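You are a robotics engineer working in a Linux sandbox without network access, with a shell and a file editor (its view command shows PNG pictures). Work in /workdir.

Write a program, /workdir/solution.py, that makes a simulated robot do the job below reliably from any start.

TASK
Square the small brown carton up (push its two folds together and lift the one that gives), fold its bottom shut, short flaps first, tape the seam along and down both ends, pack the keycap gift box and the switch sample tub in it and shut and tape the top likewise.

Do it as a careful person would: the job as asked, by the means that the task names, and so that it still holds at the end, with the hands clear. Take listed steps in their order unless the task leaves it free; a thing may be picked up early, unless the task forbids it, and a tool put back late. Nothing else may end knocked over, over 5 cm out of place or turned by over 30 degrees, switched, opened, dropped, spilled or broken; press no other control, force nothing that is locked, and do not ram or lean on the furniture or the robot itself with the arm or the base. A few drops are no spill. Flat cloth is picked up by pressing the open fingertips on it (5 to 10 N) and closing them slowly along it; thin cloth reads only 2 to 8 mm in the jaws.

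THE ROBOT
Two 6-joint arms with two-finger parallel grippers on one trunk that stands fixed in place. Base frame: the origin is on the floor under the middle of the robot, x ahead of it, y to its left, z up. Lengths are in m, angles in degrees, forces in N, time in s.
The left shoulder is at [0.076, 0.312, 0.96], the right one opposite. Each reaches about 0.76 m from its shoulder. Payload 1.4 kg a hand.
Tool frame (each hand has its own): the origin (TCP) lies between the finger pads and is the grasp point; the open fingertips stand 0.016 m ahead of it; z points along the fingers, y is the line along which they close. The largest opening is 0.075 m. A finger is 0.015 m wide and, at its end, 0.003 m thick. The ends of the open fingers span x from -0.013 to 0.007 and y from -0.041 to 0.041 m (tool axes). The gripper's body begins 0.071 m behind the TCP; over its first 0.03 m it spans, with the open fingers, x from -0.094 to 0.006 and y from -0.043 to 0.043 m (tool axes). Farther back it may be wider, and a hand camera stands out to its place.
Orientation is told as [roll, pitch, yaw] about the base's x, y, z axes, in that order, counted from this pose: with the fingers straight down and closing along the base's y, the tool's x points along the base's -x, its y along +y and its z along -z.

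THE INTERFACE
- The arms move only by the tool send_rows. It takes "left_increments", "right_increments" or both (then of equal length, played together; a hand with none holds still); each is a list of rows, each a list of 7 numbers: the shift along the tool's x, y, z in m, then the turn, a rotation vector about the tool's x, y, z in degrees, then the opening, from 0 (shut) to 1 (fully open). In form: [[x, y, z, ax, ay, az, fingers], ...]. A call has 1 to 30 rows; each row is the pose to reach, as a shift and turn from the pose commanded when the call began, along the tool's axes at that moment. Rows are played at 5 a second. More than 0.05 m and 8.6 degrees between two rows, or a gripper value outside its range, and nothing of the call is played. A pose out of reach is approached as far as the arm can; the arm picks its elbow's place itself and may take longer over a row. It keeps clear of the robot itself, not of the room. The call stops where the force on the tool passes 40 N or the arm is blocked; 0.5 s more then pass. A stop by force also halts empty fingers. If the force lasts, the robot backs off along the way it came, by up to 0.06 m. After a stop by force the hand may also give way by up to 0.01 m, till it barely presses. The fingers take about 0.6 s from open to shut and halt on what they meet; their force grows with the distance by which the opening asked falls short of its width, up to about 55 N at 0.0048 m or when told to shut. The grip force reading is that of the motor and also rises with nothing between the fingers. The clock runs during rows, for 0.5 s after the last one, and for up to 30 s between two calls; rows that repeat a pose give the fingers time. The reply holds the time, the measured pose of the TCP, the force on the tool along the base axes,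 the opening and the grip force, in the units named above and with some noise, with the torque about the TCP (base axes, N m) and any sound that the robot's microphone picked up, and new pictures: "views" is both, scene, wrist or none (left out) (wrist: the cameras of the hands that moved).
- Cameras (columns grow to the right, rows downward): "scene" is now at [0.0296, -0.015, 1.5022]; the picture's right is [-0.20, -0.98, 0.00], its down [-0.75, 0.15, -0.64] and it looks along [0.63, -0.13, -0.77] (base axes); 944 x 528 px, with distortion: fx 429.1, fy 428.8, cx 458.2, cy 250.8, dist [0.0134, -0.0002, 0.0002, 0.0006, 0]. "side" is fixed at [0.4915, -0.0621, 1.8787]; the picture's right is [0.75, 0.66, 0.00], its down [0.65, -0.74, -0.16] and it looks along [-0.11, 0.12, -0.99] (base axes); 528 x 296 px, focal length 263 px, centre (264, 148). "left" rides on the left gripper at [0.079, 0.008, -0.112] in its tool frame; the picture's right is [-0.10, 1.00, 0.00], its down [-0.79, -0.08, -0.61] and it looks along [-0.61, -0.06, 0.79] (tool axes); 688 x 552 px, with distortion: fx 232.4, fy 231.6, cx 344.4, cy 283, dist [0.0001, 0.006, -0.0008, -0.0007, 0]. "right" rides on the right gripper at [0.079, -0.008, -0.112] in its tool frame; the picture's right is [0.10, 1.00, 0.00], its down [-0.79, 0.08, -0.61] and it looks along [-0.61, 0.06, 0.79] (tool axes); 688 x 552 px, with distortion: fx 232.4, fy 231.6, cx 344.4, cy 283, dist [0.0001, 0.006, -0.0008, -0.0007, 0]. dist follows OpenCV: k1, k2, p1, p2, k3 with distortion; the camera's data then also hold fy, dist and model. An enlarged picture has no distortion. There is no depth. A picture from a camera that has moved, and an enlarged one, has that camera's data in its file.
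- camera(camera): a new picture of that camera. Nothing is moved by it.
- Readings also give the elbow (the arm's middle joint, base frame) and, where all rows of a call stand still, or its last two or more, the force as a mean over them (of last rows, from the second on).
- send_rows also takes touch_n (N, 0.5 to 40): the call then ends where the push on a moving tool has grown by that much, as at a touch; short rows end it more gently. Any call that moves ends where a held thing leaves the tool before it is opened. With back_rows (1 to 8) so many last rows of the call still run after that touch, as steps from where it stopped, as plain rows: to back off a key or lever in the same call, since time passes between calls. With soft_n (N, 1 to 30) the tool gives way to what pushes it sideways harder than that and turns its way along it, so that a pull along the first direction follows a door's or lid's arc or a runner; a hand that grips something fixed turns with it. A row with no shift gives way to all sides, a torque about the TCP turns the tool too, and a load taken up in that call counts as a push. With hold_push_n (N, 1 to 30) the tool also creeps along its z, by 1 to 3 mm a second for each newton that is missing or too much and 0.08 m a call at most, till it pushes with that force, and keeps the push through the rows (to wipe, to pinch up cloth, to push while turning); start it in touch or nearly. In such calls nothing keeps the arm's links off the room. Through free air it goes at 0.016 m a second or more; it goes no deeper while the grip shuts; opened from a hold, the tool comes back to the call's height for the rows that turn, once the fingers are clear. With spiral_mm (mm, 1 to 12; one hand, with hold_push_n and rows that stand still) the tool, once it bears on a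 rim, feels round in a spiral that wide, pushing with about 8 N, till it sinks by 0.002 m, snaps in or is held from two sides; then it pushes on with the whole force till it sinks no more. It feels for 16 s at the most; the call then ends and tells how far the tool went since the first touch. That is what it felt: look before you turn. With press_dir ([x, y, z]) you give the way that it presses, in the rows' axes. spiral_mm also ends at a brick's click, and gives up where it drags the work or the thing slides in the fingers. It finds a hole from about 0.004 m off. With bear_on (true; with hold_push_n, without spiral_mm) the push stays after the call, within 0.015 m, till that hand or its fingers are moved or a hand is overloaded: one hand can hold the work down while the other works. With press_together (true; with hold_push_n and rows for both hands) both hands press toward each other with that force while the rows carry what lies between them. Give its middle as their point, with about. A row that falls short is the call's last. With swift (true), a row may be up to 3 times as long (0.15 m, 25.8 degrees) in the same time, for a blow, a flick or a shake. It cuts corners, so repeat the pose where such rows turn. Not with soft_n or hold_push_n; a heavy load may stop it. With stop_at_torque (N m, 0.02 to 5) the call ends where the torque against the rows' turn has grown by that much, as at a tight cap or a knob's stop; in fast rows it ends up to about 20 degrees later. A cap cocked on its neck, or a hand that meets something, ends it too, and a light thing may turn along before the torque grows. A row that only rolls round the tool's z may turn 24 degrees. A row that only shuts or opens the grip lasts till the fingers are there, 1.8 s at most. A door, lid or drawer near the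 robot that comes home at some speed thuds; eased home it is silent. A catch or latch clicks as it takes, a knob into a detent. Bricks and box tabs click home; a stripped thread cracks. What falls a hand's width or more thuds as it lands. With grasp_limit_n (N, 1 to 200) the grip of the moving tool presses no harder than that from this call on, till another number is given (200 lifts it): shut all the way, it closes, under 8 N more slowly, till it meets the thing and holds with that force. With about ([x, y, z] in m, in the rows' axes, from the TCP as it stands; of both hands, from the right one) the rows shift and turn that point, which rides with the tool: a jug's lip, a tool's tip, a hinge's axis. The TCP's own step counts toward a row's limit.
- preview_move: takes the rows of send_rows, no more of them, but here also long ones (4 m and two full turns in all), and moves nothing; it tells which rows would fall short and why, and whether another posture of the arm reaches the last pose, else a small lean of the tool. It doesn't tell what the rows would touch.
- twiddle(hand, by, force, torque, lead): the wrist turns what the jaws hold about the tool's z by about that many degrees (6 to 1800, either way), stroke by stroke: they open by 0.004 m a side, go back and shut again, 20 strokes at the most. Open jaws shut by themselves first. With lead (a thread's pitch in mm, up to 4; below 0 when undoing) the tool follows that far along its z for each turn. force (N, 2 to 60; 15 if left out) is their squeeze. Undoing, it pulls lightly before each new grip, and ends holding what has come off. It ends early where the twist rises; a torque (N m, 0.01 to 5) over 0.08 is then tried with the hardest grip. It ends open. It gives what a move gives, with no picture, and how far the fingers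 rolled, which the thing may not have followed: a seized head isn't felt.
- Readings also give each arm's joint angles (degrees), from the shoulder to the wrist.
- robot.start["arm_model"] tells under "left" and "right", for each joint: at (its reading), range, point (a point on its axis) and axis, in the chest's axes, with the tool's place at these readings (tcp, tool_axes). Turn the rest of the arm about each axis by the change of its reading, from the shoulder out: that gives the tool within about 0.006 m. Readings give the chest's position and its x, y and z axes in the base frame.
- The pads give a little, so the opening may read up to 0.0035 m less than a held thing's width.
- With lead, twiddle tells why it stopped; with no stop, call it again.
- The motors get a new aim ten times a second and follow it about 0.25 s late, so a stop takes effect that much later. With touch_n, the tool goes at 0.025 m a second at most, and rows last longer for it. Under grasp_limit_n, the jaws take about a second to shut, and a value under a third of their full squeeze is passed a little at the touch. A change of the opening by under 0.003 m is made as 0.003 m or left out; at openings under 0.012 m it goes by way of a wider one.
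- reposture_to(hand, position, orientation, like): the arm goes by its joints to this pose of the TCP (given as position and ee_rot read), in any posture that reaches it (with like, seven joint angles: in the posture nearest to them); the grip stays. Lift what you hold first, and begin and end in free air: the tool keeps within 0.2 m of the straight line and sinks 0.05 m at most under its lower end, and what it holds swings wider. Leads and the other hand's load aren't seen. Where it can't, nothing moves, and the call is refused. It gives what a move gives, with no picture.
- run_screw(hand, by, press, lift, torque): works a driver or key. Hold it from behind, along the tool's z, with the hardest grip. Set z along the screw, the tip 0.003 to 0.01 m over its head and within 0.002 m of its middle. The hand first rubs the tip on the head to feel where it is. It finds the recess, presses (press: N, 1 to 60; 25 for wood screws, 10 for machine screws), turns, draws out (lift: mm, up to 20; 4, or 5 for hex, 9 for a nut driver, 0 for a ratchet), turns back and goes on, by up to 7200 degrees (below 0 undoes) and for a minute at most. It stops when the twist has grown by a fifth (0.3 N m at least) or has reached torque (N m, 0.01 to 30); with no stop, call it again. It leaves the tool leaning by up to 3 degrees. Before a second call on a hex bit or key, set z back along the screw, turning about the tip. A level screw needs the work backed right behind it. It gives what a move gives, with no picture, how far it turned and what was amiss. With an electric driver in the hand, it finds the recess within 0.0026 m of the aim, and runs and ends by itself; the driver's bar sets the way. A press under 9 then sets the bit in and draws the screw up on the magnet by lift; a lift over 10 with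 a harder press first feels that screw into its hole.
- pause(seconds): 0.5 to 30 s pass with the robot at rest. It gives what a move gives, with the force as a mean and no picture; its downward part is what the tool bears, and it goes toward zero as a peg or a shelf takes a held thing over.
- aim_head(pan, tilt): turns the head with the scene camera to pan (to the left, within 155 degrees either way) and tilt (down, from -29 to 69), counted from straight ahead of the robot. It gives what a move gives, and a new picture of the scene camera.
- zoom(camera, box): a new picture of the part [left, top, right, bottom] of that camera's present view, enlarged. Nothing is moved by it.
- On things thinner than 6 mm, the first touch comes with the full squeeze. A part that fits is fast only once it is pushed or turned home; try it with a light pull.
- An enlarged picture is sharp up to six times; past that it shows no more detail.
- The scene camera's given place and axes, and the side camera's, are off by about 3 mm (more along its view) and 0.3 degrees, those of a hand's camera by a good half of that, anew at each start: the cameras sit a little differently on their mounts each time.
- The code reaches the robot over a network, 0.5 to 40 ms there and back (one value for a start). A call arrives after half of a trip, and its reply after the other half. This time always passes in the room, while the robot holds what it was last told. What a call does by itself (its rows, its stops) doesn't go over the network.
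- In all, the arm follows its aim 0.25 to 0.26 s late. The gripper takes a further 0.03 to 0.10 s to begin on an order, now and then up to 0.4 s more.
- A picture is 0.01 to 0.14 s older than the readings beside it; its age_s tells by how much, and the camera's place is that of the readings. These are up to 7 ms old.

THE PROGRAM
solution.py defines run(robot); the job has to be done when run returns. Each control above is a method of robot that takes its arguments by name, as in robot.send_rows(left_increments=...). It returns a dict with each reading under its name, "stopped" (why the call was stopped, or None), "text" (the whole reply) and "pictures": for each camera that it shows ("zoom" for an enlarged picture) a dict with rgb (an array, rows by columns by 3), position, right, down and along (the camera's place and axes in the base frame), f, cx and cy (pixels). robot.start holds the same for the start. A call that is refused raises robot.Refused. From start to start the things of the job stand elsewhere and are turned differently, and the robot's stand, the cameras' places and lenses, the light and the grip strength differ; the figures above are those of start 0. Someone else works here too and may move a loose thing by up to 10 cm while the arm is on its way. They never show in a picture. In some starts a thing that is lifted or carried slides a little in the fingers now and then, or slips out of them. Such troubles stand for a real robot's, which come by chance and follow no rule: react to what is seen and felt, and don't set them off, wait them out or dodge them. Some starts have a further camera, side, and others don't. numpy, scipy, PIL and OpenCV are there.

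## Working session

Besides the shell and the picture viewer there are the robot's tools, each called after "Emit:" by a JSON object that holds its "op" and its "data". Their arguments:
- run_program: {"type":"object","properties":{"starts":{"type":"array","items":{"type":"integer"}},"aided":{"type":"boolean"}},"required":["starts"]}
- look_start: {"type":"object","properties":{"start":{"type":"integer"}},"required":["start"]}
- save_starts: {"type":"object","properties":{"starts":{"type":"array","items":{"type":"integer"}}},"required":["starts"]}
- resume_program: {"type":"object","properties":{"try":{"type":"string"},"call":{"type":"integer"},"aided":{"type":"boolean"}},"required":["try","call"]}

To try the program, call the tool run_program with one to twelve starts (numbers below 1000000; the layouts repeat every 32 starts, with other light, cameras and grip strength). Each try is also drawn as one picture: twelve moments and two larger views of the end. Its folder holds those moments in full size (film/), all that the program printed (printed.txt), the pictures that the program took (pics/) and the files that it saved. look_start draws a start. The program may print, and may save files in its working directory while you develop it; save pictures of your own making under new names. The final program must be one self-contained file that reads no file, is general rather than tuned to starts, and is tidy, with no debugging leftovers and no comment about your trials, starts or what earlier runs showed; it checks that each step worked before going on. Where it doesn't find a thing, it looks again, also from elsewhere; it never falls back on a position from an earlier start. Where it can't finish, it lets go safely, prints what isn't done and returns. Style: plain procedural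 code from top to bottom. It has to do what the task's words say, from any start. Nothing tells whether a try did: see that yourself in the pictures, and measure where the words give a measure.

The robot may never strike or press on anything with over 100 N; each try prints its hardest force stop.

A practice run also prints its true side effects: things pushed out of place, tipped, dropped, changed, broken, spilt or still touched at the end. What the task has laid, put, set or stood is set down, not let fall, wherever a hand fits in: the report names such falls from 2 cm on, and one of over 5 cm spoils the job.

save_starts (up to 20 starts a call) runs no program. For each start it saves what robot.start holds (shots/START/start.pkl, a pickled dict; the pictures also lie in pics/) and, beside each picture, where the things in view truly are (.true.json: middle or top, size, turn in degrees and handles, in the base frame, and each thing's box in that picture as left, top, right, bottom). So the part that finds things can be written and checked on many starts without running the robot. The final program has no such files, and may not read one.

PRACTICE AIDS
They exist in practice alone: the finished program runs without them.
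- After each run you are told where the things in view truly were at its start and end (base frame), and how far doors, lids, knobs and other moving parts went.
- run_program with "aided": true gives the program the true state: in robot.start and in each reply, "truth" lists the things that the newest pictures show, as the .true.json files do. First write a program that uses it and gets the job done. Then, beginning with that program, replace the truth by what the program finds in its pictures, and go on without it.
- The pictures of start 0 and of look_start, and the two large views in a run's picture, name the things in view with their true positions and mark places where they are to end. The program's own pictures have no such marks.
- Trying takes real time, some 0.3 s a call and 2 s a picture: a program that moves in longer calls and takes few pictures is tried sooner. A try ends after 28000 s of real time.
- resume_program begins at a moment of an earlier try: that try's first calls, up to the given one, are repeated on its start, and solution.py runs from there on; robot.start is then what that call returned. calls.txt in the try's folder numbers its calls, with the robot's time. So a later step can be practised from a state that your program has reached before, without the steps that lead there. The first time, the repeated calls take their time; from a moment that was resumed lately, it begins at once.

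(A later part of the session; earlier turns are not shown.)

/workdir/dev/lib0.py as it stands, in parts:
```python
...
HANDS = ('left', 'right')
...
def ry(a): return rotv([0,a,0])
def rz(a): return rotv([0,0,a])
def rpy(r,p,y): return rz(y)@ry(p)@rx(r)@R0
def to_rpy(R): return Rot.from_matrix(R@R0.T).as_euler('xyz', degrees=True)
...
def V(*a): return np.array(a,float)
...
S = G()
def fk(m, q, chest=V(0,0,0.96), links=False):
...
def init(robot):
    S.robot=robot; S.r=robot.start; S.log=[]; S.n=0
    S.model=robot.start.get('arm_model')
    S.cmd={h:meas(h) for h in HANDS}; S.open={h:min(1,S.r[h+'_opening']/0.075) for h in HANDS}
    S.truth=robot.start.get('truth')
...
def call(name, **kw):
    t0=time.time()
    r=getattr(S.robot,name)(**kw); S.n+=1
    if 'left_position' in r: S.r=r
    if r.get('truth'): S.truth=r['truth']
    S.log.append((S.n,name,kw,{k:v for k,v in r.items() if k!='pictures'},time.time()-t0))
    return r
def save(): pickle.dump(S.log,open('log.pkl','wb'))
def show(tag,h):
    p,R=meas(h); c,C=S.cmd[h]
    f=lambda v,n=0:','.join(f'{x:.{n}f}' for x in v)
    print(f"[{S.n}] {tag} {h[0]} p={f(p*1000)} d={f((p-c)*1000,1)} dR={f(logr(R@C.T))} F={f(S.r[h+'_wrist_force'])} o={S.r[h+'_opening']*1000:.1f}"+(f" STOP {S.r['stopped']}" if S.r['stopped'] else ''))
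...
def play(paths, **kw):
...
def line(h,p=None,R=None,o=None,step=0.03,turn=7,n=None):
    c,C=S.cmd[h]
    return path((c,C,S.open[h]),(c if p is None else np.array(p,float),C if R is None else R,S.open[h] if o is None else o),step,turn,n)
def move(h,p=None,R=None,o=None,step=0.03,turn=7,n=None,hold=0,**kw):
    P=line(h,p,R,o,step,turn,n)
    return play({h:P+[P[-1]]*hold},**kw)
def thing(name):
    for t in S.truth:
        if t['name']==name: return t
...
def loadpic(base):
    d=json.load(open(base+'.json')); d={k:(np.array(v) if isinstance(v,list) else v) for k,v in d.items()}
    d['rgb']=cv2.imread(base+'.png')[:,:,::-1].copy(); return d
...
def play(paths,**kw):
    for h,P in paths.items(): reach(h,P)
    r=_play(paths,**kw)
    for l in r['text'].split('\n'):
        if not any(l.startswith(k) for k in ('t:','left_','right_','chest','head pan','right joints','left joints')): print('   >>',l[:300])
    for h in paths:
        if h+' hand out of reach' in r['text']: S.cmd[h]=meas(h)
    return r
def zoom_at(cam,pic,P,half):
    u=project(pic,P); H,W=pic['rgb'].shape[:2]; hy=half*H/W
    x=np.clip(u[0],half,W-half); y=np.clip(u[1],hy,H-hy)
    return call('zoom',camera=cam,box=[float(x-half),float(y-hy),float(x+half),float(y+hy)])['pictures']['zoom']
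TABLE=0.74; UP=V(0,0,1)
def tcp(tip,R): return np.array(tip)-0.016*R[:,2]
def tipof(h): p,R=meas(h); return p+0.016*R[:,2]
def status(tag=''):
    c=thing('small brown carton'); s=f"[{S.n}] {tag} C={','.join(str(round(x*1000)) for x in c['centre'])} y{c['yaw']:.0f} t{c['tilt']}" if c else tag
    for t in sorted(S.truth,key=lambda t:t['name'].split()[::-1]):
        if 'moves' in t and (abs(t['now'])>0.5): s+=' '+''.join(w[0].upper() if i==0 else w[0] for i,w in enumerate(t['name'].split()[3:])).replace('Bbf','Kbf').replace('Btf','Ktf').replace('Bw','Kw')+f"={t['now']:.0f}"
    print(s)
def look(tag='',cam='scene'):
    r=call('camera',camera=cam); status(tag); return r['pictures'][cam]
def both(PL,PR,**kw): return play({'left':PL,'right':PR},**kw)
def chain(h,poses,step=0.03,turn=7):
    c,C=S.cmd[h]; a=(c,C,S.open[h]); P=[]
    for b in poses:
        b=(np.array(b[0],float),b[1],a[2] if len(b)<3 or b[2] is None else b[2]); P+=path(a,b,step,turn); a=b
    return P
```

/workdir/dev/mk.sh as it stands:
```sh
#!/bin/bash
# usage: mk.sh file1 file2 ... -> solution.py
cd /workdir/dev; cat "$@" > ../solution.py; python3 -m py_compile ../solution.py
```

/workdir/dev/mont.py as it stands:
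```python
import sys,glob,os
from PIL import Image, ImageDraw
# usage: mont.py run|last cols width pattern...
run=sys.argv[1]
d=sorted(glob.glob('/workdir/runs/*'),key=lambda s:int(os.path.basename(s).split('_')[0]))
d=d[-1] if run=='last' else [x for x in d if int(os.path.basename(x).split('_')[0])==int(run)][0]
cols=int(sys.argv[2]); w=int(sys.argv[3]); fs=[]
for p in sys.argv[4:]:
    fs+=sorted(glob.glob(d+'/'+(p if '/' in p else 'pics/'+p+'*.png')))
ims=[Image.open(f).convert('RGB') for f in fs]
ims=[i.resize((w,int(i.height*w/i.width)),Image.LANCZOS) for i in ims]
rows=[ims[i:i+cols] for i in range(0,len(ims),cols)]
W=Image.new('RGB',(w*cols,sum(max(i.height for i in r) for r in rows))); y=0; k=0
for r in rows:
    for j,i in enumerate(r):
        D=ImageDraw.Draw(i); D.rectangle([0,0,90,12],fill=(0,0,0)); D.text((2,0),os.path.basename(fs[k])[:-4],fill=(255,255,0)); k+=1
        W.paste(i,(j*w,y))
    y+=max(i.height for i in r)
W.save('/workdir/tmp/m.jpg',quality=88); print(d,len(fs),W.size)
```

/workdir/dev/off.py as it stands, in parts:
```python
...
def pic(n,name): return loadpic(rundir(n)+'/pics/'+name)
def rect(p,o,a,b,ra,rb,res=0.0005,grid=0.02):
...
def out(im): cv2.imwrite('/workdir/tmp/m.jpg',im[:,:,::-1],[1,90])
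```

View /workdir/tmp/m.jpg

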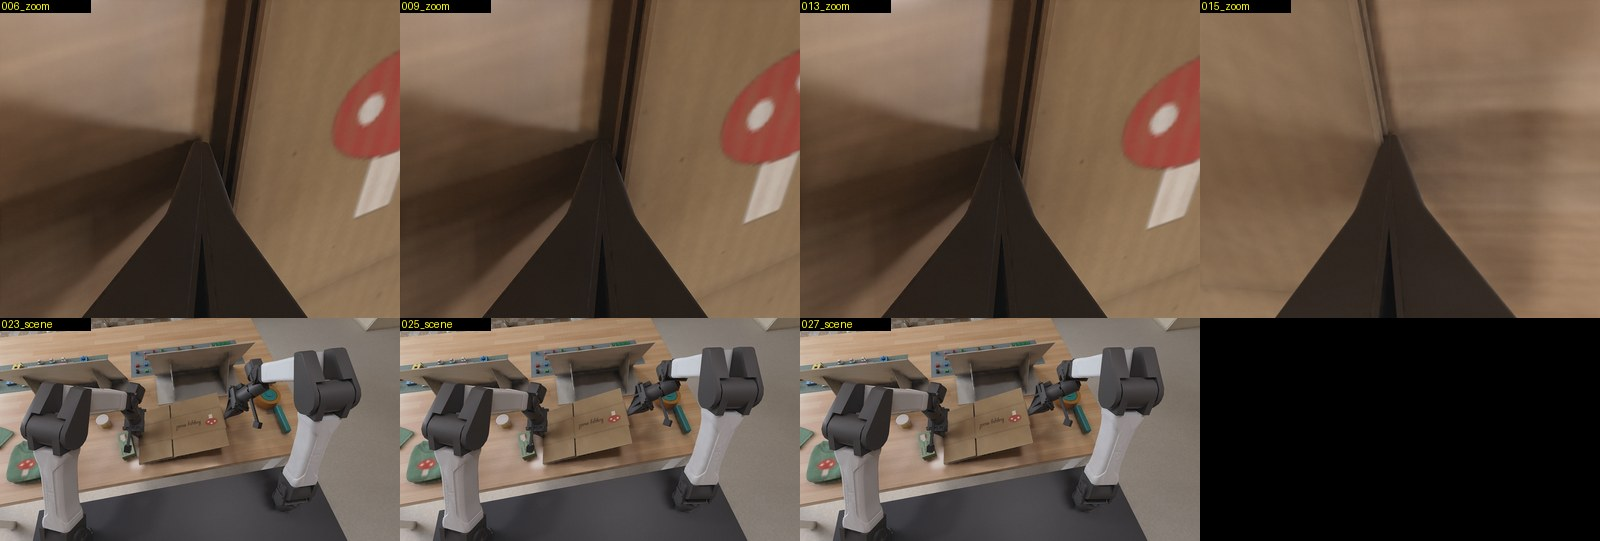

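```bash
cd /workdir/dev; sed -i "s/={t\['now'\]:.0f}/={t['now']:.1f}/" lib0.py; cat > e2.py <<'E'
def run(robot):
    init(robot)
    try:
        t=thing('small brown carton'); c=np.array(t['centre']); c[2]=TABLE; Y=rz(t['yaw']+90); ex=Y@V(0,-1,0); ez=Y@V(1,0,0)
        RL=Y@rpy(-40,0,0); RR=Y@rpy(45,0,0)
        l=c-0.122*ex; r=c+0.272*ex
        both(chain('left',[(tcp(l+0.15*UP,RL),RL,0),(tcp(l+0.01*UP,RL),RL,0)]),chain('right',[(tcp(r+0.15*UP,RR),RR,0),(tcp(r+0.01*UP,RR),RR,0)]))
        call('aim_head',pan=-10,tilt=60)
        zl=0.002; zr=0.007
        both(line('left',tcp(l+zl*UP,RL)),line('right',tcp(r+zr*UP,RR)))
        for k,d in enumerate([0.012,0.018,0.024,0.030,0.036]):
            res=both(line('left',tcp(l+d*ex+zl*UP,RL),step=0.004),line('right',tcp(r-d*ex+zr*UP,RR),step=0.004),views='wrist'); show(f'in {d}','right'); show('','left'); status()
            if k==1:
                for h in HANDS: zoom_at(h,res['pictures'][h],tipof(h),60)
            if (thing('small brown carton right wall') or {'now':0})['now']>4: break
        for dz in [0.005,0.01,0.02,0.03]:
            res=move('right',tcp(r-d*ex+(zr+dz)*UP,RR),step=0.004,views='wrist'); show(f'up {dz}','right'); show('','left'); status()
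        look()
    finally:
        save()
E
./mk.sh lib0.py e2.py
```

```text
(no output)
```

Emit:
{"op": "run_program", "data": {"starts": [3], "aided": true}}

```text
start 3: the program ran to its end; ended at 16 s after 15 calls; force stops 0; side effects: parcel carton is still touched; parcel carton left is still touched; parcel carton right is still touched; picture: runs/008_start3/film.png
truly, at the start (base frame, m): small brown carton middle [0.407, -0.033, 0.742], turned -95.0 degrees; keycap gift box middle [0.382, 0.204, 0.758], turned -169.0 degrees; small brown carton inside top [0.363, -0.029, 0.818], turned -95.0 degrees; switch sample tub middle [0.513, 0.301, 0.761], turned 41.0 degrees; folded green t-shirt middle [0.386, 0.564, 0.77], turned -89.0 degrees; folded green t-shirt middle [0.383, 0.555, 0.75], turned -91.0 degrees; teal tape gun middle [0.473, -0.458, 0.769], turned -2.0 degrees; small brown carton right bottom flap middle [0.306, -0.21, 0.744], turned to -0.0 degrees (shut 90.0, open 0.0); small brown carton right wall middle [0.391, -0.218, 0.744], turned to 2.0 degrees (shut 90.0, open 0.0); small brown carton back bottom flap middle [0.306, -0.175, 0.751], turned to 0.0 degrees (shut 90.0, open 0.0); small brown carton back wall middle [0.394, -0.183, 0.751], turned to 178.0 degrees (shut 90.0, open 0.0); small brown carton back top flap middle [0.483, -0.19, 0.751], turned to 0.0 degrees (shut 90.0, open 0.0)
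truly, at the end (base frame, m): small brown carton middle [0.409, -0.034, 0.748], turned -94.0 degrees; keycap gift box middle [0.382, 0.204, 0.758], turned -169.0 degrees; small brown carton inside top [0.364, -0.026, 0.825], turned -94.0 degrees; switch sample tub middle [0.513, 0.301, 0.761], turned 41.0 degrees; small brown carton left wall middle [0.411, 0.001, 0.752], turned to 2.0 degrees (shut 90.0, open 0.0); small brown carton right wall middle [0.394, -0.218, 0.761], turned to 2.0 degrees (shut 90.0, open 0.0); small brown carton left top flap middle [0.496, -0.005, 0.752], turned to 0.0 degrees (shut 90.0, open 0.0); small brown carton back wall middle [0.397, -0.183, 0.765], turned to 178.0 degrees (shut 90.0, open 0.0); small brown carton left bottom flap middle [0.327, 0.008, 0.752], turned to 0.0 degrees (shut 90.0, open 0.0); small brown carton right bottom flap middle [0.31, -0.212, 0.761], turned to -0.0 degrees (shut 90.0, open 0.0); small brown carton back top flap middle [0.486, -0.19, 0.765], turned to 0.0 degrees (shut 90.0, open 0.0); small brown carton front top flap middle [0.497, -0.041, 0.748], turned to 0.0 degrees (shut 90.0, open 0.0); small brown carton back bottom flap middle [0.309, -0.176, 0.765], turned to 0.0 degrees (shut 90.0, open 0.0); small brown carton front bottom flap middle [0.32, -0.027, 0.748], turned to 0.0 degrees (shut 90.0, open 0.0); teal tape gun middle [0.473, -0.458, 0.769], turned -2.0 degrees; macro pad leaflet middle [0.671, -0.15, 0.873], turned 90.0 degrees
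truly, parts that move: small brown carton right bottom flap turns from 90 (shut) to 0 (open) degrees: -0 at the start, -0 to -0 on the way, -0 at the end; small brown carton right wall turns from 90 (shut) to 0 (open) degrees: 2 at the start, 2 to 2 on the way, 2 at the end; small brown carton back bottom flap turns from 90 (shut) to 0 (open) degrees: 0 at the start, 0 to 0 on the way, 0 at the end; small brown carton back wall turns from 90 (shut) to 0 (open) degrees: 178 at the start, 178 to 178 on the way, 178 at the end; small brown carton back top flap turns from 90 (shut) to 0 (open) degrees: 0 at the start, 0 to 0 on the way, 0 at the end; small brown carton left wall turns from 90 (shut) to 0 (open) degrees: 2 at the start, 2 to 2 on the way, 2 at the end; small brown carton left bottom flap turns from 90 (shut) to 0 (open) degrees: 0 at the start, 0 to 0 on the way, 0 at the end; small brown carton left top flap turns from 90 (shut) to 0 (open) degrees: 0 at the start, 0 to 0 on the way, 0 at the end
[4] in 0.012 r p=383,-304,758 d=-0.2,-0.4,-0.3 dR=-0,0,0 F=2,-2,-2 o=0.0
[4]  l p=417,88,755 d=-0.6,0.8,0.4 dR=0,0,-0 F=-2,1,-0 o=0.0
[4]  C=407,-33,742 y-95 t0 Kw=178.0 Lw=2.0 Rw=2.0
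[5] in 0.018 r p=384,-301,756 d=-0.1,-3.5,-2.2 dR=-1,-0,0 F=4,-5,-2 o=0.0
[5]  l p=417,84,755 d=0.2,2.8,0.4 dR=0,-0,-0 F=0,3,2 o=0.0
[5]  C=408,-32,742 y-95 t0 Kw=178.0 Lw=2.0 Rw=2.0
[8] in 0.024 r p=384,-299,754 d=-0.2,-7.8,-4.8 dR=-2,-1,1 F=-1,-5,1 o=0.0
[8]  l p=417,81,754 d=0.4,6.5,0.0 dR=1,0,-0 F=0,9,6 o=0.0
[8]  C=408,-33,742 y-95 t0 Kw=178.0 Lw=2.0 Rw=2.0
[9] in 0.03 r p=384,-298,754 d=-0.6,-12.4,-4.4 dR=-3,-0,1 F=-2,-12,3 o=0.0
[9]  l p=416,80,754 d=0.3,11.4,-0.3 dR=2,0,0 F=0,14,9 o=0.0
[9]  C=408,-33,742 y-95 t0 Kw=178.0 Lw=2.0 Rw=2.0
[10] in 0.036 r p=384,-296,753 d=-1.1,-17.1,-5.5 dR=-5,-0,1 F=0,-19,11 o=0.0
[10]  l p=416,79,754 d=0.5,16.3,-0.4 dR=3,1,0 F=1,18,13 o=0.0
[10]  C=408,-33,742 y-95 t0 Kw=178.0 Lw=2.0 Rw=2.0
[11] up 0.005 r p=384,-297,754 d=-1.2,-17.6,-9.5 dR=-5,-1,1 F=0,-15,4 o=0.0
[11]  l p=416,79,754 d=0.5,16.3,-0.3 dR=3,1,0 F=1,18,14 o=0.0
[11]  C=408,-33,742 y-95 t0 Kw=178.0 Lw=2.0 Rw=2.0
[12] up 0.01 r p=386,-298,756 d=0.5,-18.5,-12.4 dR=-6,-1,1 F=0,-12,-1 o=0.0
[12]  l p=416,79,754 d=0.3,15.9,-0.3 dR=3,1,0 F=2,16,13 o=0.0
[12]  C=408,-33,742 y-95 t0 Kw=178.0 Lw=2.0 Rw=2.0
[13] up 0.02 r p=389,-298,765 d=3.4,-19.1,-13.4 dR=-6,-2,2 F=1,-11,-1 o=0.0
[13]  l p=416,78,754 d=0.1,15.6,-0.2 dR=3,0,0 F=2,16,12 o=0.0
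[13]  C=409,-34,745 y-94 t2 Kw=178.0 Lw=2.0 Rw=2.0
[14] up 0.03 r p=388,-298,775 d=2.7,-19.1,-13.5 dR=-6,-2,2 F=1,-10,-1 o=0.0
[14]  l p=415,78,754 d=0.0,15.4,-0.2 dR=3,0,0 F=0,16,12 o=0.0
[14]  C=409,-34,748 y-94 t3 Kw=178.0 Lw=2.0 Rw=2.0
[15]  C=409,-34,748 y-94 t3 Kw=178.0 Lw=2.0 Rw=2.0
```

```bash
cd /workdir; python3 dev/mont.py last 3 500 '*zoom' '01[2-9]_scene'
```

```text
/workdir/runs/008_start3 3 (1500, 398)
```

View /workdir/tmp/m.jpg

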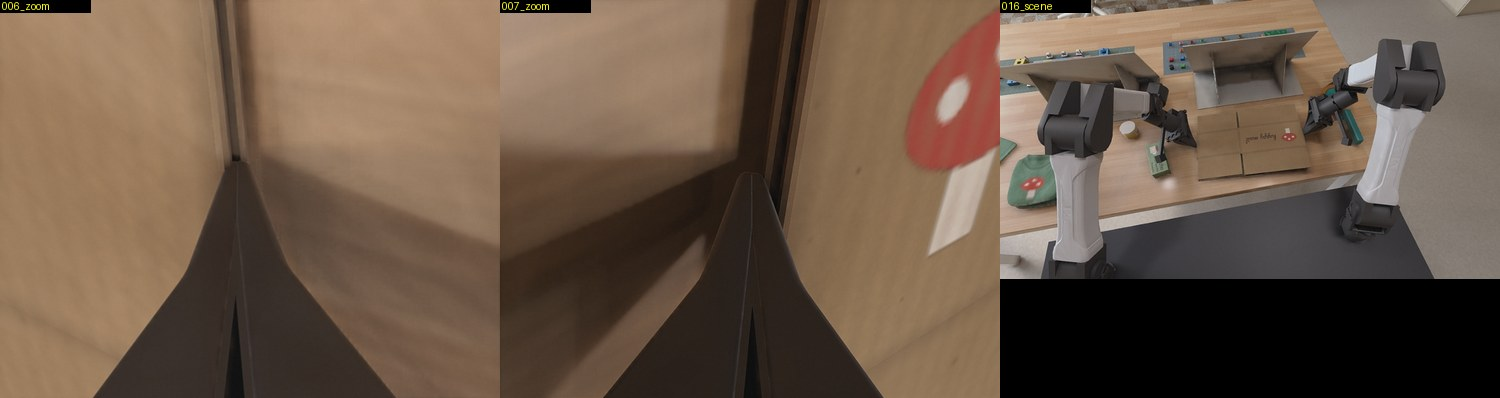

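```bash
cd /workdir/dev; cat > e3.py <<'E'
def run(robot):
    init(robot)
    try:
        t=thing('small brown carton'); c=np.array(t['centre']); c[2]=TABLE; Y=rz(t['yaw']+90); ex=Y@V(0,-1,0); ez=Y@V(1,0,0)
        RL=Y@rpy(0,-50,0)@rz(90); RR=Y@rpy(35,0,0)
        l=c+0.06*ex-0.137*ez; r=c+0.272*ex; top=c+0.24*ex
        both(chain('left',[(tcp(l+0.15*UP,RL),RL,0),(tcp(l+0.0075*UP,RL),RL,0)]),chain('right',[(tcp(top+0.15*UP,RR),RR,0),(tcp(top+0.02*UP,RR),RR,0),(tcp(top+0.006*UP,RR),RR,0)]))
        call('aim_head',pan=-10,tilt=60); show('press','right')
        for d in [0.008,0.014,0.02,0.026]:
            res=move('left',tcp(l+d*ez+0.0075*UP,RL),step=0.004,views='wrist'); show(f'in {d}','left'); status()
        move('left',tcp(l+d*ez-0.003*UP,RL),step=0.004); show(f'pin','left')
        zoom_at('left',res['pictures']['left'],tipof('left'),100)
        play({'right':chain('right',[(tcp(r+0.02*UP,RR),RR,0),(tcp(r+0.002*UP,RR),RR,0)])})
        move('right',tcp(r-0.02*ex+0.002*UP,RR),step=0.004); show('in','right')
        hinge=c+0.11*ex+0.003*UP; a0=0
        def arc(a):
            R=Y@rpy(35+min(a,90)/90*20,0,0)
            rad=0.14-0.015*min(a,30)/30
            return (tcp(hinge+rad*(np.cos(np.radians(a))*ex+np.sin(np.radians(a))*UP)+0.004*(np.sin(np.radians(a))*ex),R),R,0)
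        for a1 in [5,15,45,90]:
            play({'right':[arc(a) for a in np.arange(a0+2.5,a1+0.1,2.5)]}); a0=a1; show(f'arc {a1}','right'); show('','left'); look(f'arc {a1}')
        p,R=S.cmd['right']
        move('right',p+0.06*ex,step=0.005); look('released')
        call('pause',seconds=3); look('later')
    finally:
        save()
E
./mk.sh lib0.py e3.py
```

```text
(no output)
```

Emit:
{"op": "run_program", "data": {"starts": [3], "aided": true}}

```text
start 3: the program ran to its end; ended at 29 s after 22 calls; force stops 0; side effects: none; picture: runs/009_start3/film.png
truly, at the start (base frame, m): small brown carton middle [0.407, -0.033, 0.742], turned -95.0 degrees; keycap gift box middle [0.382, 0.204, 0.758], turned -169.0 degrees; small brown carton inside top [0.363, -0.029, 0.818], turned -95.0 degrees; switch sample tub middle [0.513, 0.301, 0.761], turned 41.0 degrees; folded green t-shirt middle [0.386, 0.564, 0.77], turned -89.0 degrees; folded green t-shirt middle [0.383, 0.555, 0.75], turned -91.0 degrees; teal tape gun middle [0.473, -0.458, 0.769], turned -2.0 degrees; small brown carton right bottom flap middle [0.306, -0.21, 0.744], turned to -0.0 degrees (shut 90.0, open 0.0); small brown carton right wall middle [0.391, -0.218, 0.744], turned to 2.0 degrees (shut 90.0, open 0.0); small brown carton back bottom flap middle [0.306, -0.175, 0.751], turned to 0.0 degrees (shut 90.0, open 0.0); small brown carton back wall middle [0.394, -0.183, 0.751], turned to 178.0 degrees (shut 90.0, open 0.0); small brown carton back top flap middle [0.483, -0.19, 0.751], turned to 0.0 degrees (shut 90.0, open 0.0)
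truly, at the end (base frame, m): small brown carton middle [0.409, -0.021, 0.742], turned -95.0 degrees; keycap gift box middle [0.382, 0.204, 0.758], turned -169.0 degrees; small brown carton inside top [0.364, -0.017, 0.819], turned -95.0 degrees; switch sample tub middle [0.513, 0.301, 0.761], turned 41.0 degrees; small brown carton front bottom flap middle [0.32, -0.014, 0.742], turned to -0.0 degrees (shut 90.0, open 0.0); small brown carton right wall middle [0.393, -0.206, 0.744], turned to 2.0 degrees (shut 90.0, open 0.0); small brown carton back wall middle [0.396, -0.171, 0.751], turned to 178.0 degrees (shut 90.0, open 0.0); small brown carton back bottom flap middle [0.308, -0.163, 0.751], turned to 0.0 degrees (shut 90.0, open 0.0); small brown carton left bottom flap middle [0.327, 0.021, 0.748], turned to 0.0 degrees (shut 90.0, open 0.0); small brown carton right bottom flap middle [0.309, -0.198, 0.744], turned to -0.0 degrees (shut 90.0, open 0.0); small brown carton right top flap middle [0.478, -0.213, 0.744], turned to -0.0 degrees (shut 90.0, open 0.0); small brown carton back top flap middle [0.485, -0.178, 0.751], turned to 0.0 degrees (shut 90.0, open 0.0); small brown carton left wall middle [0.412, 0.014, 0.748], turned to 2.0 degrees (shut 90.0, open 0.0); small brown carton front top flap middle [0.497, -0.029, 0.742], turned to -0.0 degrees (shut 90.0, open 0.0); small brown carton left top flap middle [0.496, 0.007, 0.748], turned to 0.0 degrees (shut 90.0, open 0.0); teal tape gun middle [0.473, -0.458, 0.769], turned -2.0 degrees
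truly, parts that move: small brown carton right bottom flap turns from 90 (shut) to 0 (open) degrees: -0 at the start, -0 to -0 on the way, -0 at the end; small brown carton right wall turns from 90 (shut) to 0 (open) degrees: 2 at the start, 2 to 2 on the way, 2 at the end; small brown carton back bottom flap turns from 90 (shut) to 0 (open) degrees: 0 at the start, 0 to 0 on the way, 0 at the end; small brown carton back wall turns from 90 (shut) to 0 (open) degrees: 178 at the start, 178 to 178 on the way, 178 at the end; small brown carton back top flap turns from 90 (shut) to 0 (open) degrees: 0 at the start, 0 to 0 on the way, 0 at the end; small brown carton front bottom flap turns from 90 (shut) to 0 (open) degrees: 0 at the start, 0 to 0 on the way, -0 at the end; small brown carton left bottom flap turns from 90 (shut) to 0 (open) degrees: 0 at the start, 0 to 0 on the way, 0 at the end; small brown carton left wall turns from 90 (shut) to 0 (open) degrees: 2 at the start, 2 to 2 on the way, 2 at the end
   >> left hand out of reach, approached as far as the arm can: row 22 (row 22: the arm would meet the robot's body; short by 0.004 m and 0.0 degrees)
[2] press r p=386,-281,761 d=0.6,0.1,2.0 dR=0,-0,0 F=-0,-1,4 o=0.0
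   >> left hand out of reach, approached as far as the arm can: row 1 (row 1: the arm would meet the robot's body; short by 0.004 m and 0.0 degrees)
[3] in 0.008 l p=253,-78,847 d=0.0,0.0,0.0 dR=0,0,0 F=-0,2,1 o=0.0
[3]  C=407,-33,746 y-95 t2 Kw=178.0 Lw=2.0 Rw=2.0
   >> left hand out of reach, approached as far as the arm can: row 1 (row 1: the arm would meet the robot's body; short by 0.004 m and 0.0 degrees)
[4] in 0.014 l p=253,-78,847 d=0.0,0.0,0.0 dR=0,0,0 F=0,1,-0 o=0.0
[4]  C=407,-33,746 y-95 t2 Kw=178.0 Lw=2.0 Rw=2.0
   >> left hand out of reach, approached as far as the arm can: row 1 (row 1: the arm would meet the robot's body; short by 0.004 m and 0.0 degrees)
[5] in 0.02 l p=253,-78,847 d=0.0,0.0,0.0 dR=0,0,0 F=-0,2,1 o=0.0
[5]  C=407,-33,746 y-95 t2 Kw=178.0 Lw=2.0 Rw=2.0
   >> left hand out of reach, approached as far as the arm can: row 1 (row 1: the arm would meet the robot's body; short by 0.003 m and 0.0 degrees)
[6] in 0.026 l p=253,-78,846 d=0.0,0.0,0.0 dR=0,0,0 F=0,1,1 o=0.0
[6]  C=407,-33,746 y-95 t2 Kw=178.0 Lw=2.0 Rw=2.0
   >> left hand out of reach, approached as far as the arm can: row 1 (row 1: the arm would meet the robot's body; short by 0.004 m and 0.0 degrees)
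[7] pin l p=253,-78,846 d=0.0,0.0,0.0 dR=0,0,0 F=0,1,0 o=0.0
[10] in r p=385,-293,755 d=0.4,0.2,-0.3 dR=-0,-0,0 F=2,-2,-2 o=0.0
[11] arc 5 r p=386,-289,767 d=0.9,0.1,-1.1 dR=-0,-0,0 F=2,-2,-2 o=0.0
[11]  l p=253,-78,846 d=0.0,0.0,-0.1 dR=0,0,0 F=1,2,0 o=0.0
[12] arc 5 C=409,-21,742 y-95 t0 Kw=178.0 Lw=2.0 Rw=2.0
[13] arc 15 r p=386,-281,789 d=0.3,0.2,-1.0 dR=-0,0,0 F=-1,-0,-2 o=0.0
[13]  l p=253,-78,846 d=0.0,0.0,-0.1 dR=0,0,0 F=-1,2,1 o=0.0
[14] arc 15 C=409,-21,742 y-95 t0 Kw=178.0 Lw=2.0 Rw=2.0
[15] arc 45 r p=388,-245,842 d=-0.4,-0.7,-1.0 dR=-0,-0,0 F=3,-1,-2 o=0.0
[15]  l p=253,-78,846 d=0.0,0.1,-0.1 dR=0,0,0 F=-0,1,1 o=0.0
[16] arc 45 C=409,-21,742 y-95 t0 Kw=178.0 Lw=2.0 Rw=2.0
[17] arc 90 r p=395,-161,878 d=-0.7,-1.0,0.3 dR=-0,0,0 F=0,-1,1 o=0.0
[17]  l p=253,-78,845 d=0.0,0.1,-0.2 dR=0,0,0 F=0,0,0 o=0.0
[18] arc 90 C=409,-21,742 y-95 t0 Kw=178.0 Lw=2.0 Rw=2.0
[20] released C=409,-21,742 y-95 t0 Kw=178.0 Lw=2.0 Rw=2.0
[22] later C=409,-21,742 y-95 t0 Kw=178.0 Lw=2.0 Rw=2.0
```

```bash
cd /workdir; python3 dev/mont.py last 3 500 '*zoom' '01[4-9]_scene' '02[0-9]_scene'
```

```text
/workdir/runs/009_start3 6 (1500, 677)
```

View /workdir/tmp/m.jpg

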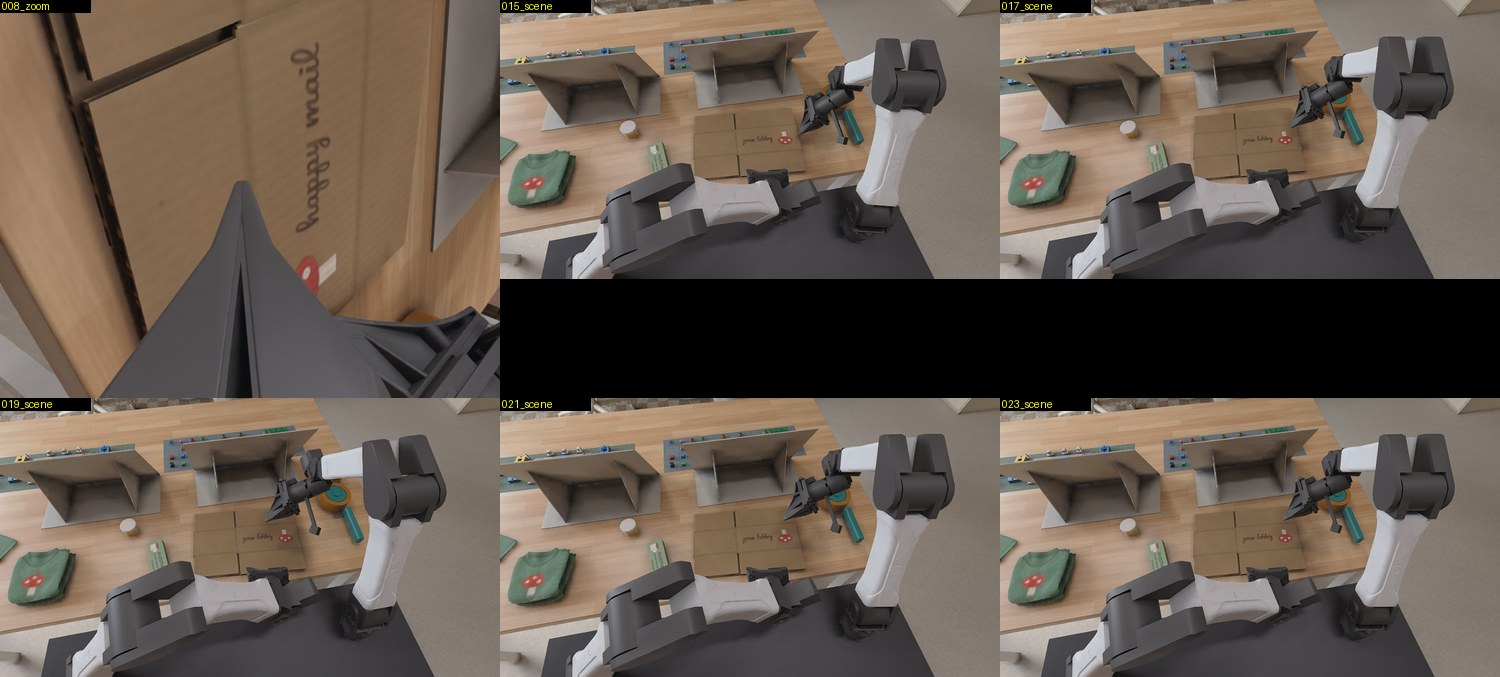

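```bash
cd /workdir/dev; python3 - <<'E'
from off import *
p=loadpic('/workdir/shots/2/pics/000_scene')
ims=[rect(p,[0,0,z],[0,-1,0],[1,0,0],(-0.7,0.8),(-0.05,0.85),0.002,0.1) for z in (0.74,0.893)]
p=loadpic('/workdir/shots/0/pics/000_side')
ims+=[rect(p,[0,0,z],[0,-1,0],[1,0,0],(-0.7,0.8),(0.25,0.95),0.002,0.1) for z in (0.74,1.005)]
out(np.vstack([np.hstack(ims[:2]),np.hstack(ims[2:])]))
E
```

```text
(no output)
```

View /workdir/tmp/m.jpg

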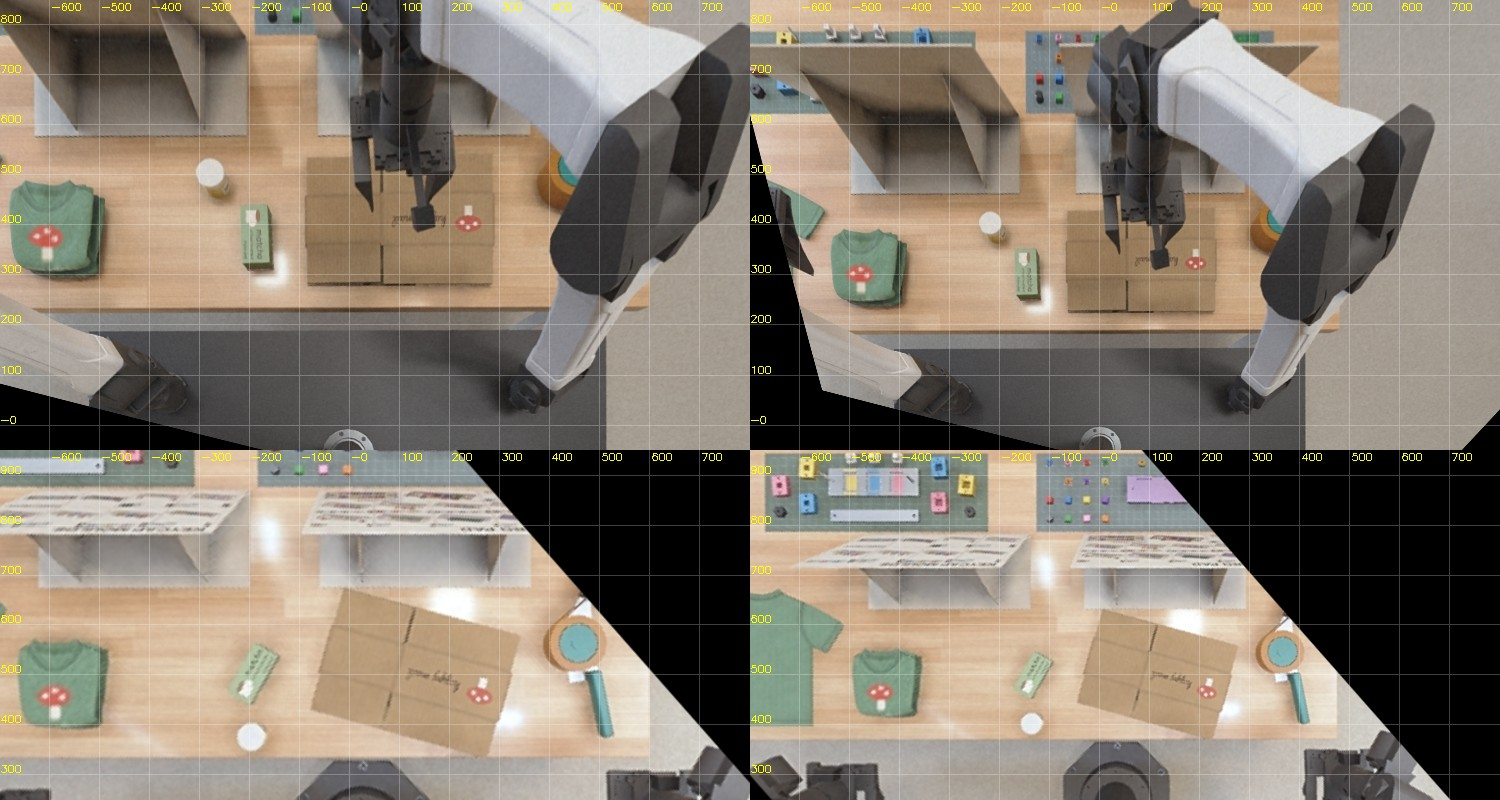

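Emit:
{"op": "run_program", "data": {"starts": [8], "aided": true}}

```text
start 8: the program crashed; ended at 17 s after 17 calls; force stops 0; side effects: none; picture: runs/010_start8/film.png
truly, at the start (base frame, m): small brown carton middle [0.505, -0.125, 0.742], turned -90.0 degrees; keycap gift box middle [0.595, 0.153, 0.758], turned 46.0 degrees; small brown carton inside top [0.46, -0.125, 0.818], turned -90.0 degrees; switch sample tub middle [0.469, 0.149, 0.761], turned -117.0 degrees; folded green t-shirt middle [0.486, 0.464, 0.77], turned -89.0 degrees; folded green t-shirt middle [0.483, 0.455, 0.75], turned -91.0 degrees; small brown carton right bottom flap middle [0.42, -0.31, 0.744], turned to -0.0 degrees (shut 90.0, open 0.0); small brown carton back bottom flap middle [0.416, -0.275, 0.751], turned to 0.0 degrees (shut 90.0, open 0.0); teal tape gun middle [0.544, -0.541, 0.769], turned 10.0 degrees; small brown carton back wall middle [0.505, -0.275, 0.751], turned to 178.0 degrees (shut 90.0, open 0.0)
truly, at the end (base frame, m): small brown carton middle [0.506, -0.111, 0.742], turned -90.0 degrees; keycap gift box middle [0.595, 0.153, 0.758], turned 46.0 degrees; small brown carton inside top [0.462, -0.111, 0.818], turned -90.0 degrees; switch sample tub middle [0.469, 0.149, 0.761], turned -117.0 degrees; small brown carton right wall middle [0.507, -0.296, 0.744], turned to 2.0 degrees (shut 90.0, open 0.0); small brown carton right bottom flap middle [0.422, -0.296, 0.744], turned to 0.0 degrees (shut 90.0, open 0.0); small brown carton back wall middle [0.507, -0.261, 0.751], turned to 178.0 degrees (shut 90.0, open 0.0); small brown carton back bottom flap middle [0.418, -0.261, 0.751], turned to 0.0 degrees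 (shut 90.0, open 0.0); small brown carton back top flap middle [0.596, -0.26, 0.751], turned to 0.0 degrees (shut 90.0, open 0.0); teal tape gun middle [0.544, -0.541, 0.769], turned 10.0 degrees; small brown carton front bottom flap middle [0.417, -0.111, 0.742], turned to -0.0 degrees (shut 90.0, open 0.0); small brown carton front top flap middle [0.595, -0.11, 0.742], turned to -0.0 degrees (shut 90.0, open 0.0); small brown carton left wall middle [0.506, -0.076, 0.748], turned to 2.0 degrees (shut 90.0, open 0.0); macro pad leaflet middle [0.771, -0.25, 0.873], turned 90.0 degrees; small brown carton left bottom flap middle [0.421, -0.076, 0.748], turned to 0.0 degrees (shut 90.0, open 0.0); small brown carton left top flap middle [0.591, -0.075, 0.748], turned to 0.0 degrees (shut 90.0, open 0.0)
truly, parts that move: small brown carton right bottom flap turns from 90 (shut) to 0 (open) degrees: -0 at the start, -0 to -0 on the way, 0 at the end; small brown carton back bottom flap turns from 90 (shut) to 0 (open) degrees: 0 at the start, 0 to 0 on the way, 0 at the end; small brown carton back wall turns from 90 (shut) to 0 (open) degrees: 178 at the start, 178 to 178 on the way, 178 at the end; small brown carton back top flap turns from 90 (shut) to 0 (open) degrees: 0 at the start, 0 to 0 on the way, 0 at the end; small brown carton front bottom flap turns from 90 (shut) to 0 (open) degrees: 0 at the start, 0 to 0 on the way, -0 at the end; small brown carton left bottom flap turns from 90 (shut) to 0 (open) degrees: 0 at the start, 0 to 0 on the way, 0 at the end; small brown carton left wall turns from 90 (shut) to 0 (open) degrees: 2 at the start, 2 to 2 on the way, 2 at the end; small brown carton front top flap turns from 90 (shut) to 0 (open) degrees: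 0 at the start, 0 to 0 on the way, -0 at the end
9 3.8
   >> right hand out of reach, approached as far as the arm can: row 5 (row 5: joint 4 at its end (1 is at the shoulder); short by 0.009 m and 1.0 degrees)
[10] in r p=500,-387,765 d=-4.5,-0.4,10.2 dR=1,1,-1 F=-3,-5,13 o=0.0
UNREACH right 0 2 [ 0.505  -0.3831  0.7621] [36.  0.  0.] [-20.  88.   0.  15.  88.  57. -24.] 0.0082 2.7
[11] arc 5 r p=501,-380,768 d=-3.8,2.1,0.4 dR=-0,1,-0 F=0,-2,1 o=0.0
[11]  l p=314,231,941 d=-68.1,416.2,193.9 dR=-24,25,53 F=-0,0,1 o=0.0
[12] arc 5 C=505,-113,746 y-89 t2 Kw=178.0 Lw=2.0
UNREACH right 0 4 [ 0.505  -0.3802  0.7736] [37.  0.  0.] [-20.  87.   0.  15.  88.  56. -24.] 0.0132 4.2
   >> right hand out of reach, approached as far as the arm can: row 2 (row 2: joint 4 at its end (1 is at the shoulder); short by 0.006 m and 1.0 degrees)
[13] arc 15 r p=502,-378,771 d=0.0,0.0,0.0 dR=0,0,0 F=-5,1,1 o=0.0
[13]  l p=314,231,941 d=-68.1,416.3,193.9 dR=-24,25,53 F=-0,-0,0 o=0.0
[14] arc 15 C=506,-111,743 y-90 t1 Kw=178.0 Lw=2.0
UNREACH right 0 12 [ 0.505  -0.3714  0.7949] [39.  0.  0.] [-20.  85.   0.  15.  88.  54. -24.] 0.0224 6.8
   >> right hand out of reach, approached as far as the arm can: row 1 (row 1: joint 4 at its end (1 is at the shoulder); short by 0.017 m and 2.0 degrees)
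[15] arc 45 r p=502,-374,779 d=0.0,0.0,0.0 dR=0,0,0 F=3,-0,-2 o=0.0
[15]  l p=314,231,941 d=-68.1,416.3,193.9 dR=-24,25,53 F=0,0,0 o=0.0
[16] arc 45 C=506,-111,742 y-90 t0 Kw=178.0 Lw=2.0
UNREACH right 0 18 [ 0.505  -0.3338  0.8464] [46.  0.  0.] [-17.  80.   0.  16.  88.  47. -23.] 0.0414 12.3
Traceback (most recent call last):
  File "solution.py", line 169, in run
    play({'right':[arc(a) for a in np.arange(a0+2.5,a1+0.1,2.5)]}); a0=a1; show(f'arc {a1}','right'); show('','left'); look(f'arc {a1}')
    ~~~~^^^^^^^^^^^^^^^^^^^^^^^^^^^^^^^^^^^^^^^^^^^^^^^^^^^^^^^^^^
  File "solution.py", line 123, in play
    r=_play(paths,**kw)
  File "solution.py", line 76, in play
    r=call('send_rows',**a,**k2)
  File "solution.py", line 51, in call
    r=getattr(S.robot,name)(**kw); S.n+=1
Refused: row 1 steps farther than a row can; nothing moved
```

```bash
cd /workdir
cd dev; cat >> lib0.py <<'E'
SH={'left':V(0.06,0.3,0.96),'right':V(0.06,-0.3,0.96)}
LO=V(-148,-88,2,-88,2,-118); HI=V(173,118,175,88,178,118)
def aik(h,p,R,pts=False):
    """joint angles (6) and the least margin to a joint's end in degrees"""
    w=np.asarray(p)-0.1664*R[:,2]-0.044*R[:,0]-SH[h]
    az=np.arctan2(w[1],w[0]); A=rz(np.degrees(az)); Q=A.T@R; z=Q[:,2]
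    side=np.arcsin(np.clip(z[1],-1,1)); ph=np.arctan2(-z[2],z[0])
    if ph<-2.0: ph+=2*np.pi
    a=np.hypot(w[0],w[1])-0.074*np.cos(ph)-0.02; b=w[2]+0.074*np.sin(ph)
    l1,l2=0.264,0.2522; d=np.hypot(a,b); over=max(0,d-(l1+l2-1e-4)); d=np.clip(d,0.02,l1+l2-1e-4)
    th=np.arctan2(b,a)+np.arccos(np.clip((l1*l1+d*d-l2*l2)/(2*l1*d),-1,1))
    inner=np.degrees(np.arccos((l1*l1+l2*l2-d*d)/(2*l1*l2)))
    q2=90-np.degrees(th); q4=193.76-inner; q5=np.degrees(ph)-q2-q4+90
    B=ry(np.degrees(ph))@rz(np.degrees(side)); x=B.T@Q[:,0]; roll=np.degrees(np.arctan2(x[1],-x[2]))
    s=1 if h=='right' else -1
    q=V(s*np.degrees(az),q2,q4,q5,90-s*np.degrees(side),s*roll)
    m=min((q-LO).min(),(HI-q).min(),q4-20)-over*1000
    if not pts: return q,m
    s0=SH[h]+A@V(0.02,0,0); el=s0+A@V(l1*np.cos(th),0,l1*np.sin(th)); j5=s0+A@V(a,0,b)
    return q,m,np.array([s0,el,j5,w+SH[h]])
def reach(h,P,verbose=True):
    for i,(p,R,o) in enumerate(P):
        q,m=aik(h,p,R)
        if m<0:
            if verbose: print('UNREACH',h,i,len(P),p,to_rpy(R).round(),q.round()); raise RuntimeError('unreachable')
            return False
    return True
E
python3 - <<'E'
from off import *
rng=np.random.default_rng(0)
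for h in HANDS:
  for k in range(3):
    q=rng.uniform([-50,0,0,40,-60,40,-90],[50,60,0,130,60,140,90]); P,R=fk(M[h],q)
    print(np.delete(q,2).round(1),aik(h,P,R)[0].round(1))
c=V(0.505,-0.125,0.74); ex=V(0,-1,0); ez=V(1,0,0)
for az in (0,-20,-40):
  for roll in (90,-90):
    R=rz(az)@rpy(0,-45,0)@rz(roll); print(az,roll,aik('left',tcp(c+0.06*ex-0.137*ez,R),R))
for pt in (0,-10,-20,-30):
    R=rpy(35,pt,0); R2=rpy(55,pt,0); print(pt,aik('right',tcp(c+0.272*ex,R),R),aik('right',tcp(c+0.11*ex+0.13*UP,R2),R2))
E
```

```text
[ 13.7  16.2  41.5  37.6 131.3  19.2] [ 13.7  16.2  41.5  37.6 131.3  19.2]
[ 22.9  32.6 113.4 -59.7 125.7 -84. ] [ 23.   32.6 113.4 -59.7 125.7 -83.9]
[ 23.   10.5  88.7 -24.   82.3 -84.9] [ 23.   10.5  88.8 -24.   82.3 -84.9]
[-37.6  40.2  95.4 -14.  139.7  86.6] [-37.6  40.2  95.4 -14.  139.7  86.5]
[ 18.6  39.   75.  -43.8 112.1   4.6] [ 18.6  39.   75.  -43.8 112.1   4.6]
[-19.   29.2 124.1 -17.1  97.2 -32.1] [-19.   29.1 124.1 -17.1  97.2 -32.1]
0 90 (array([ 71.3032,  91.1795,  16.0162,  55.0305, 132.051 , -25.5756]), np.float64(-4.1755247136604705))
0 -90 (array([ 67.9053,  60.2548,  80.7804,  18.3516, 130.9333, 150.1399]), np.float64(-32.139898143745))
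-20 90 (array([ 70.3961,  65.688 ,  71.0602,  10.7352, 123.0113, -49.4819]), np.float64(51.06018201511412))
-20 -90 (array([ 63.1968,  54.0857,  97.2217,  -7.3997, 118.9482, 123.5819]), np.float64(-5.581887280549509))
-40 90 (array([ 67.455 ,  57.6506,  90.6624,  -9.8979, 109.027 , -69.8271]), np.float64(48.172898959045185))
-40 -90 (array([ 57.1923,  52.7455, 102.4987, -18.9351, 102.0641, 102.3408]), np.float64(15.659169042139638))
0 (array([-22.4069,  88.7989,  16.0162,  90.1291,  57.9762, -26.7179]), np.float64(-15.902176991757909)) (array([ -9.7941,  66.5443,  41.4346,  85.676 ,  36.1755, -16.7498]), np.float64(2.3239936891338715))
-10 (array([-23.5593,  72.3875,  47.8766,  66.7232,  54.3648, -28.9677]), np.float64(21.276848250667683)) (array([-10.1784,  55.5313,  60.8234,  68.3738,  34.5268, -17.8812]), np.float64(19.626182888344232))
-20 (array([-24.8552,  62.1432,  68.4691,  48.4108,  50.3416, -30.8672]), np.float64(39.58922888982292)) (array([-10.6114,  47.3252,  75.3637,  52.8579,  32.7257, -18.6678]), np.float64(30.725692238593354))
-30 (array([-26.2749,  55.4822,  83.4094,  32.0304,  45.9229, -32.2518]), np.float64(43.922941589058425)) (array([-11.0865,  40.6919,  87.8637,  37.4366,  30.7942, -18.9825]), np.float64(28.794193382120525))
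```

```bash
cd /workdir/dev; sed -i 's/RL=Y@rpy(0,-50,0)@rz(90); RR=Y@rpy(35,0,0)/RL=Y@rz(-25)@rpy(0,-48,0)@rz(90); RR=Y@rpy(35,-15,0)/; s/R=Y@rpy(35+min(a,90)\/90\*20,0,0)/R=Y@rpy(35+min(a,90)\/90*20,-15,0)/; s/top=c+0.24\*ex/top=c+0.10*ex+0.02*ez/; s/l=c+0.06\*ex-0.137\*ez/l=c+0.05*ex-0.139*ez/' e3.py
python3 - <<'E'
s=open('e3.py').read()
s=s.replace("both(chain('left',[(tcp(l+0.15*UP,RL),RL,0),(tcp(l+0.0075*UP,RL),RL,0)]),chain('right',[(tcp(top+0.15*UP,RR),RR,0),(tcp(top+0.02*UP,RR),RR,0),(tcp(top+0.006*UP,RR),RR,0)]))",
"both(chain('left',[(tcp(l+0.15*UP+V(0,0.1,0),RL),RL,0),(tcp(l+0.05*UP,RL),RL,0),(tcp(l+0.0065*UP,RL),RL,0)]),chain('right',[(tcp(top+0.15*UP+0.1*ex,RR),RR,0),(tcp(top+0.02*UP,RR),RR,0),(tcp(top+0.008*UP,RR),RR,0)]))")
s=s.replace("top=c+0.10*ex+0.02*ez","top=c+0.12*ex+0.03*ez").replace("l+d*ez+0.0075*UP","l+d*ez+0.0065*UP").replace("chain('right',[(tcp(r+0.02*UP","chain('right',[(tcp(top+0.03*UP,RR),RR,0),(tcp(r+0.03*UP")
open('e3.py','w').write(s)
E
./mk.sh lib0.py e3.py
```

```text
(no output)
```

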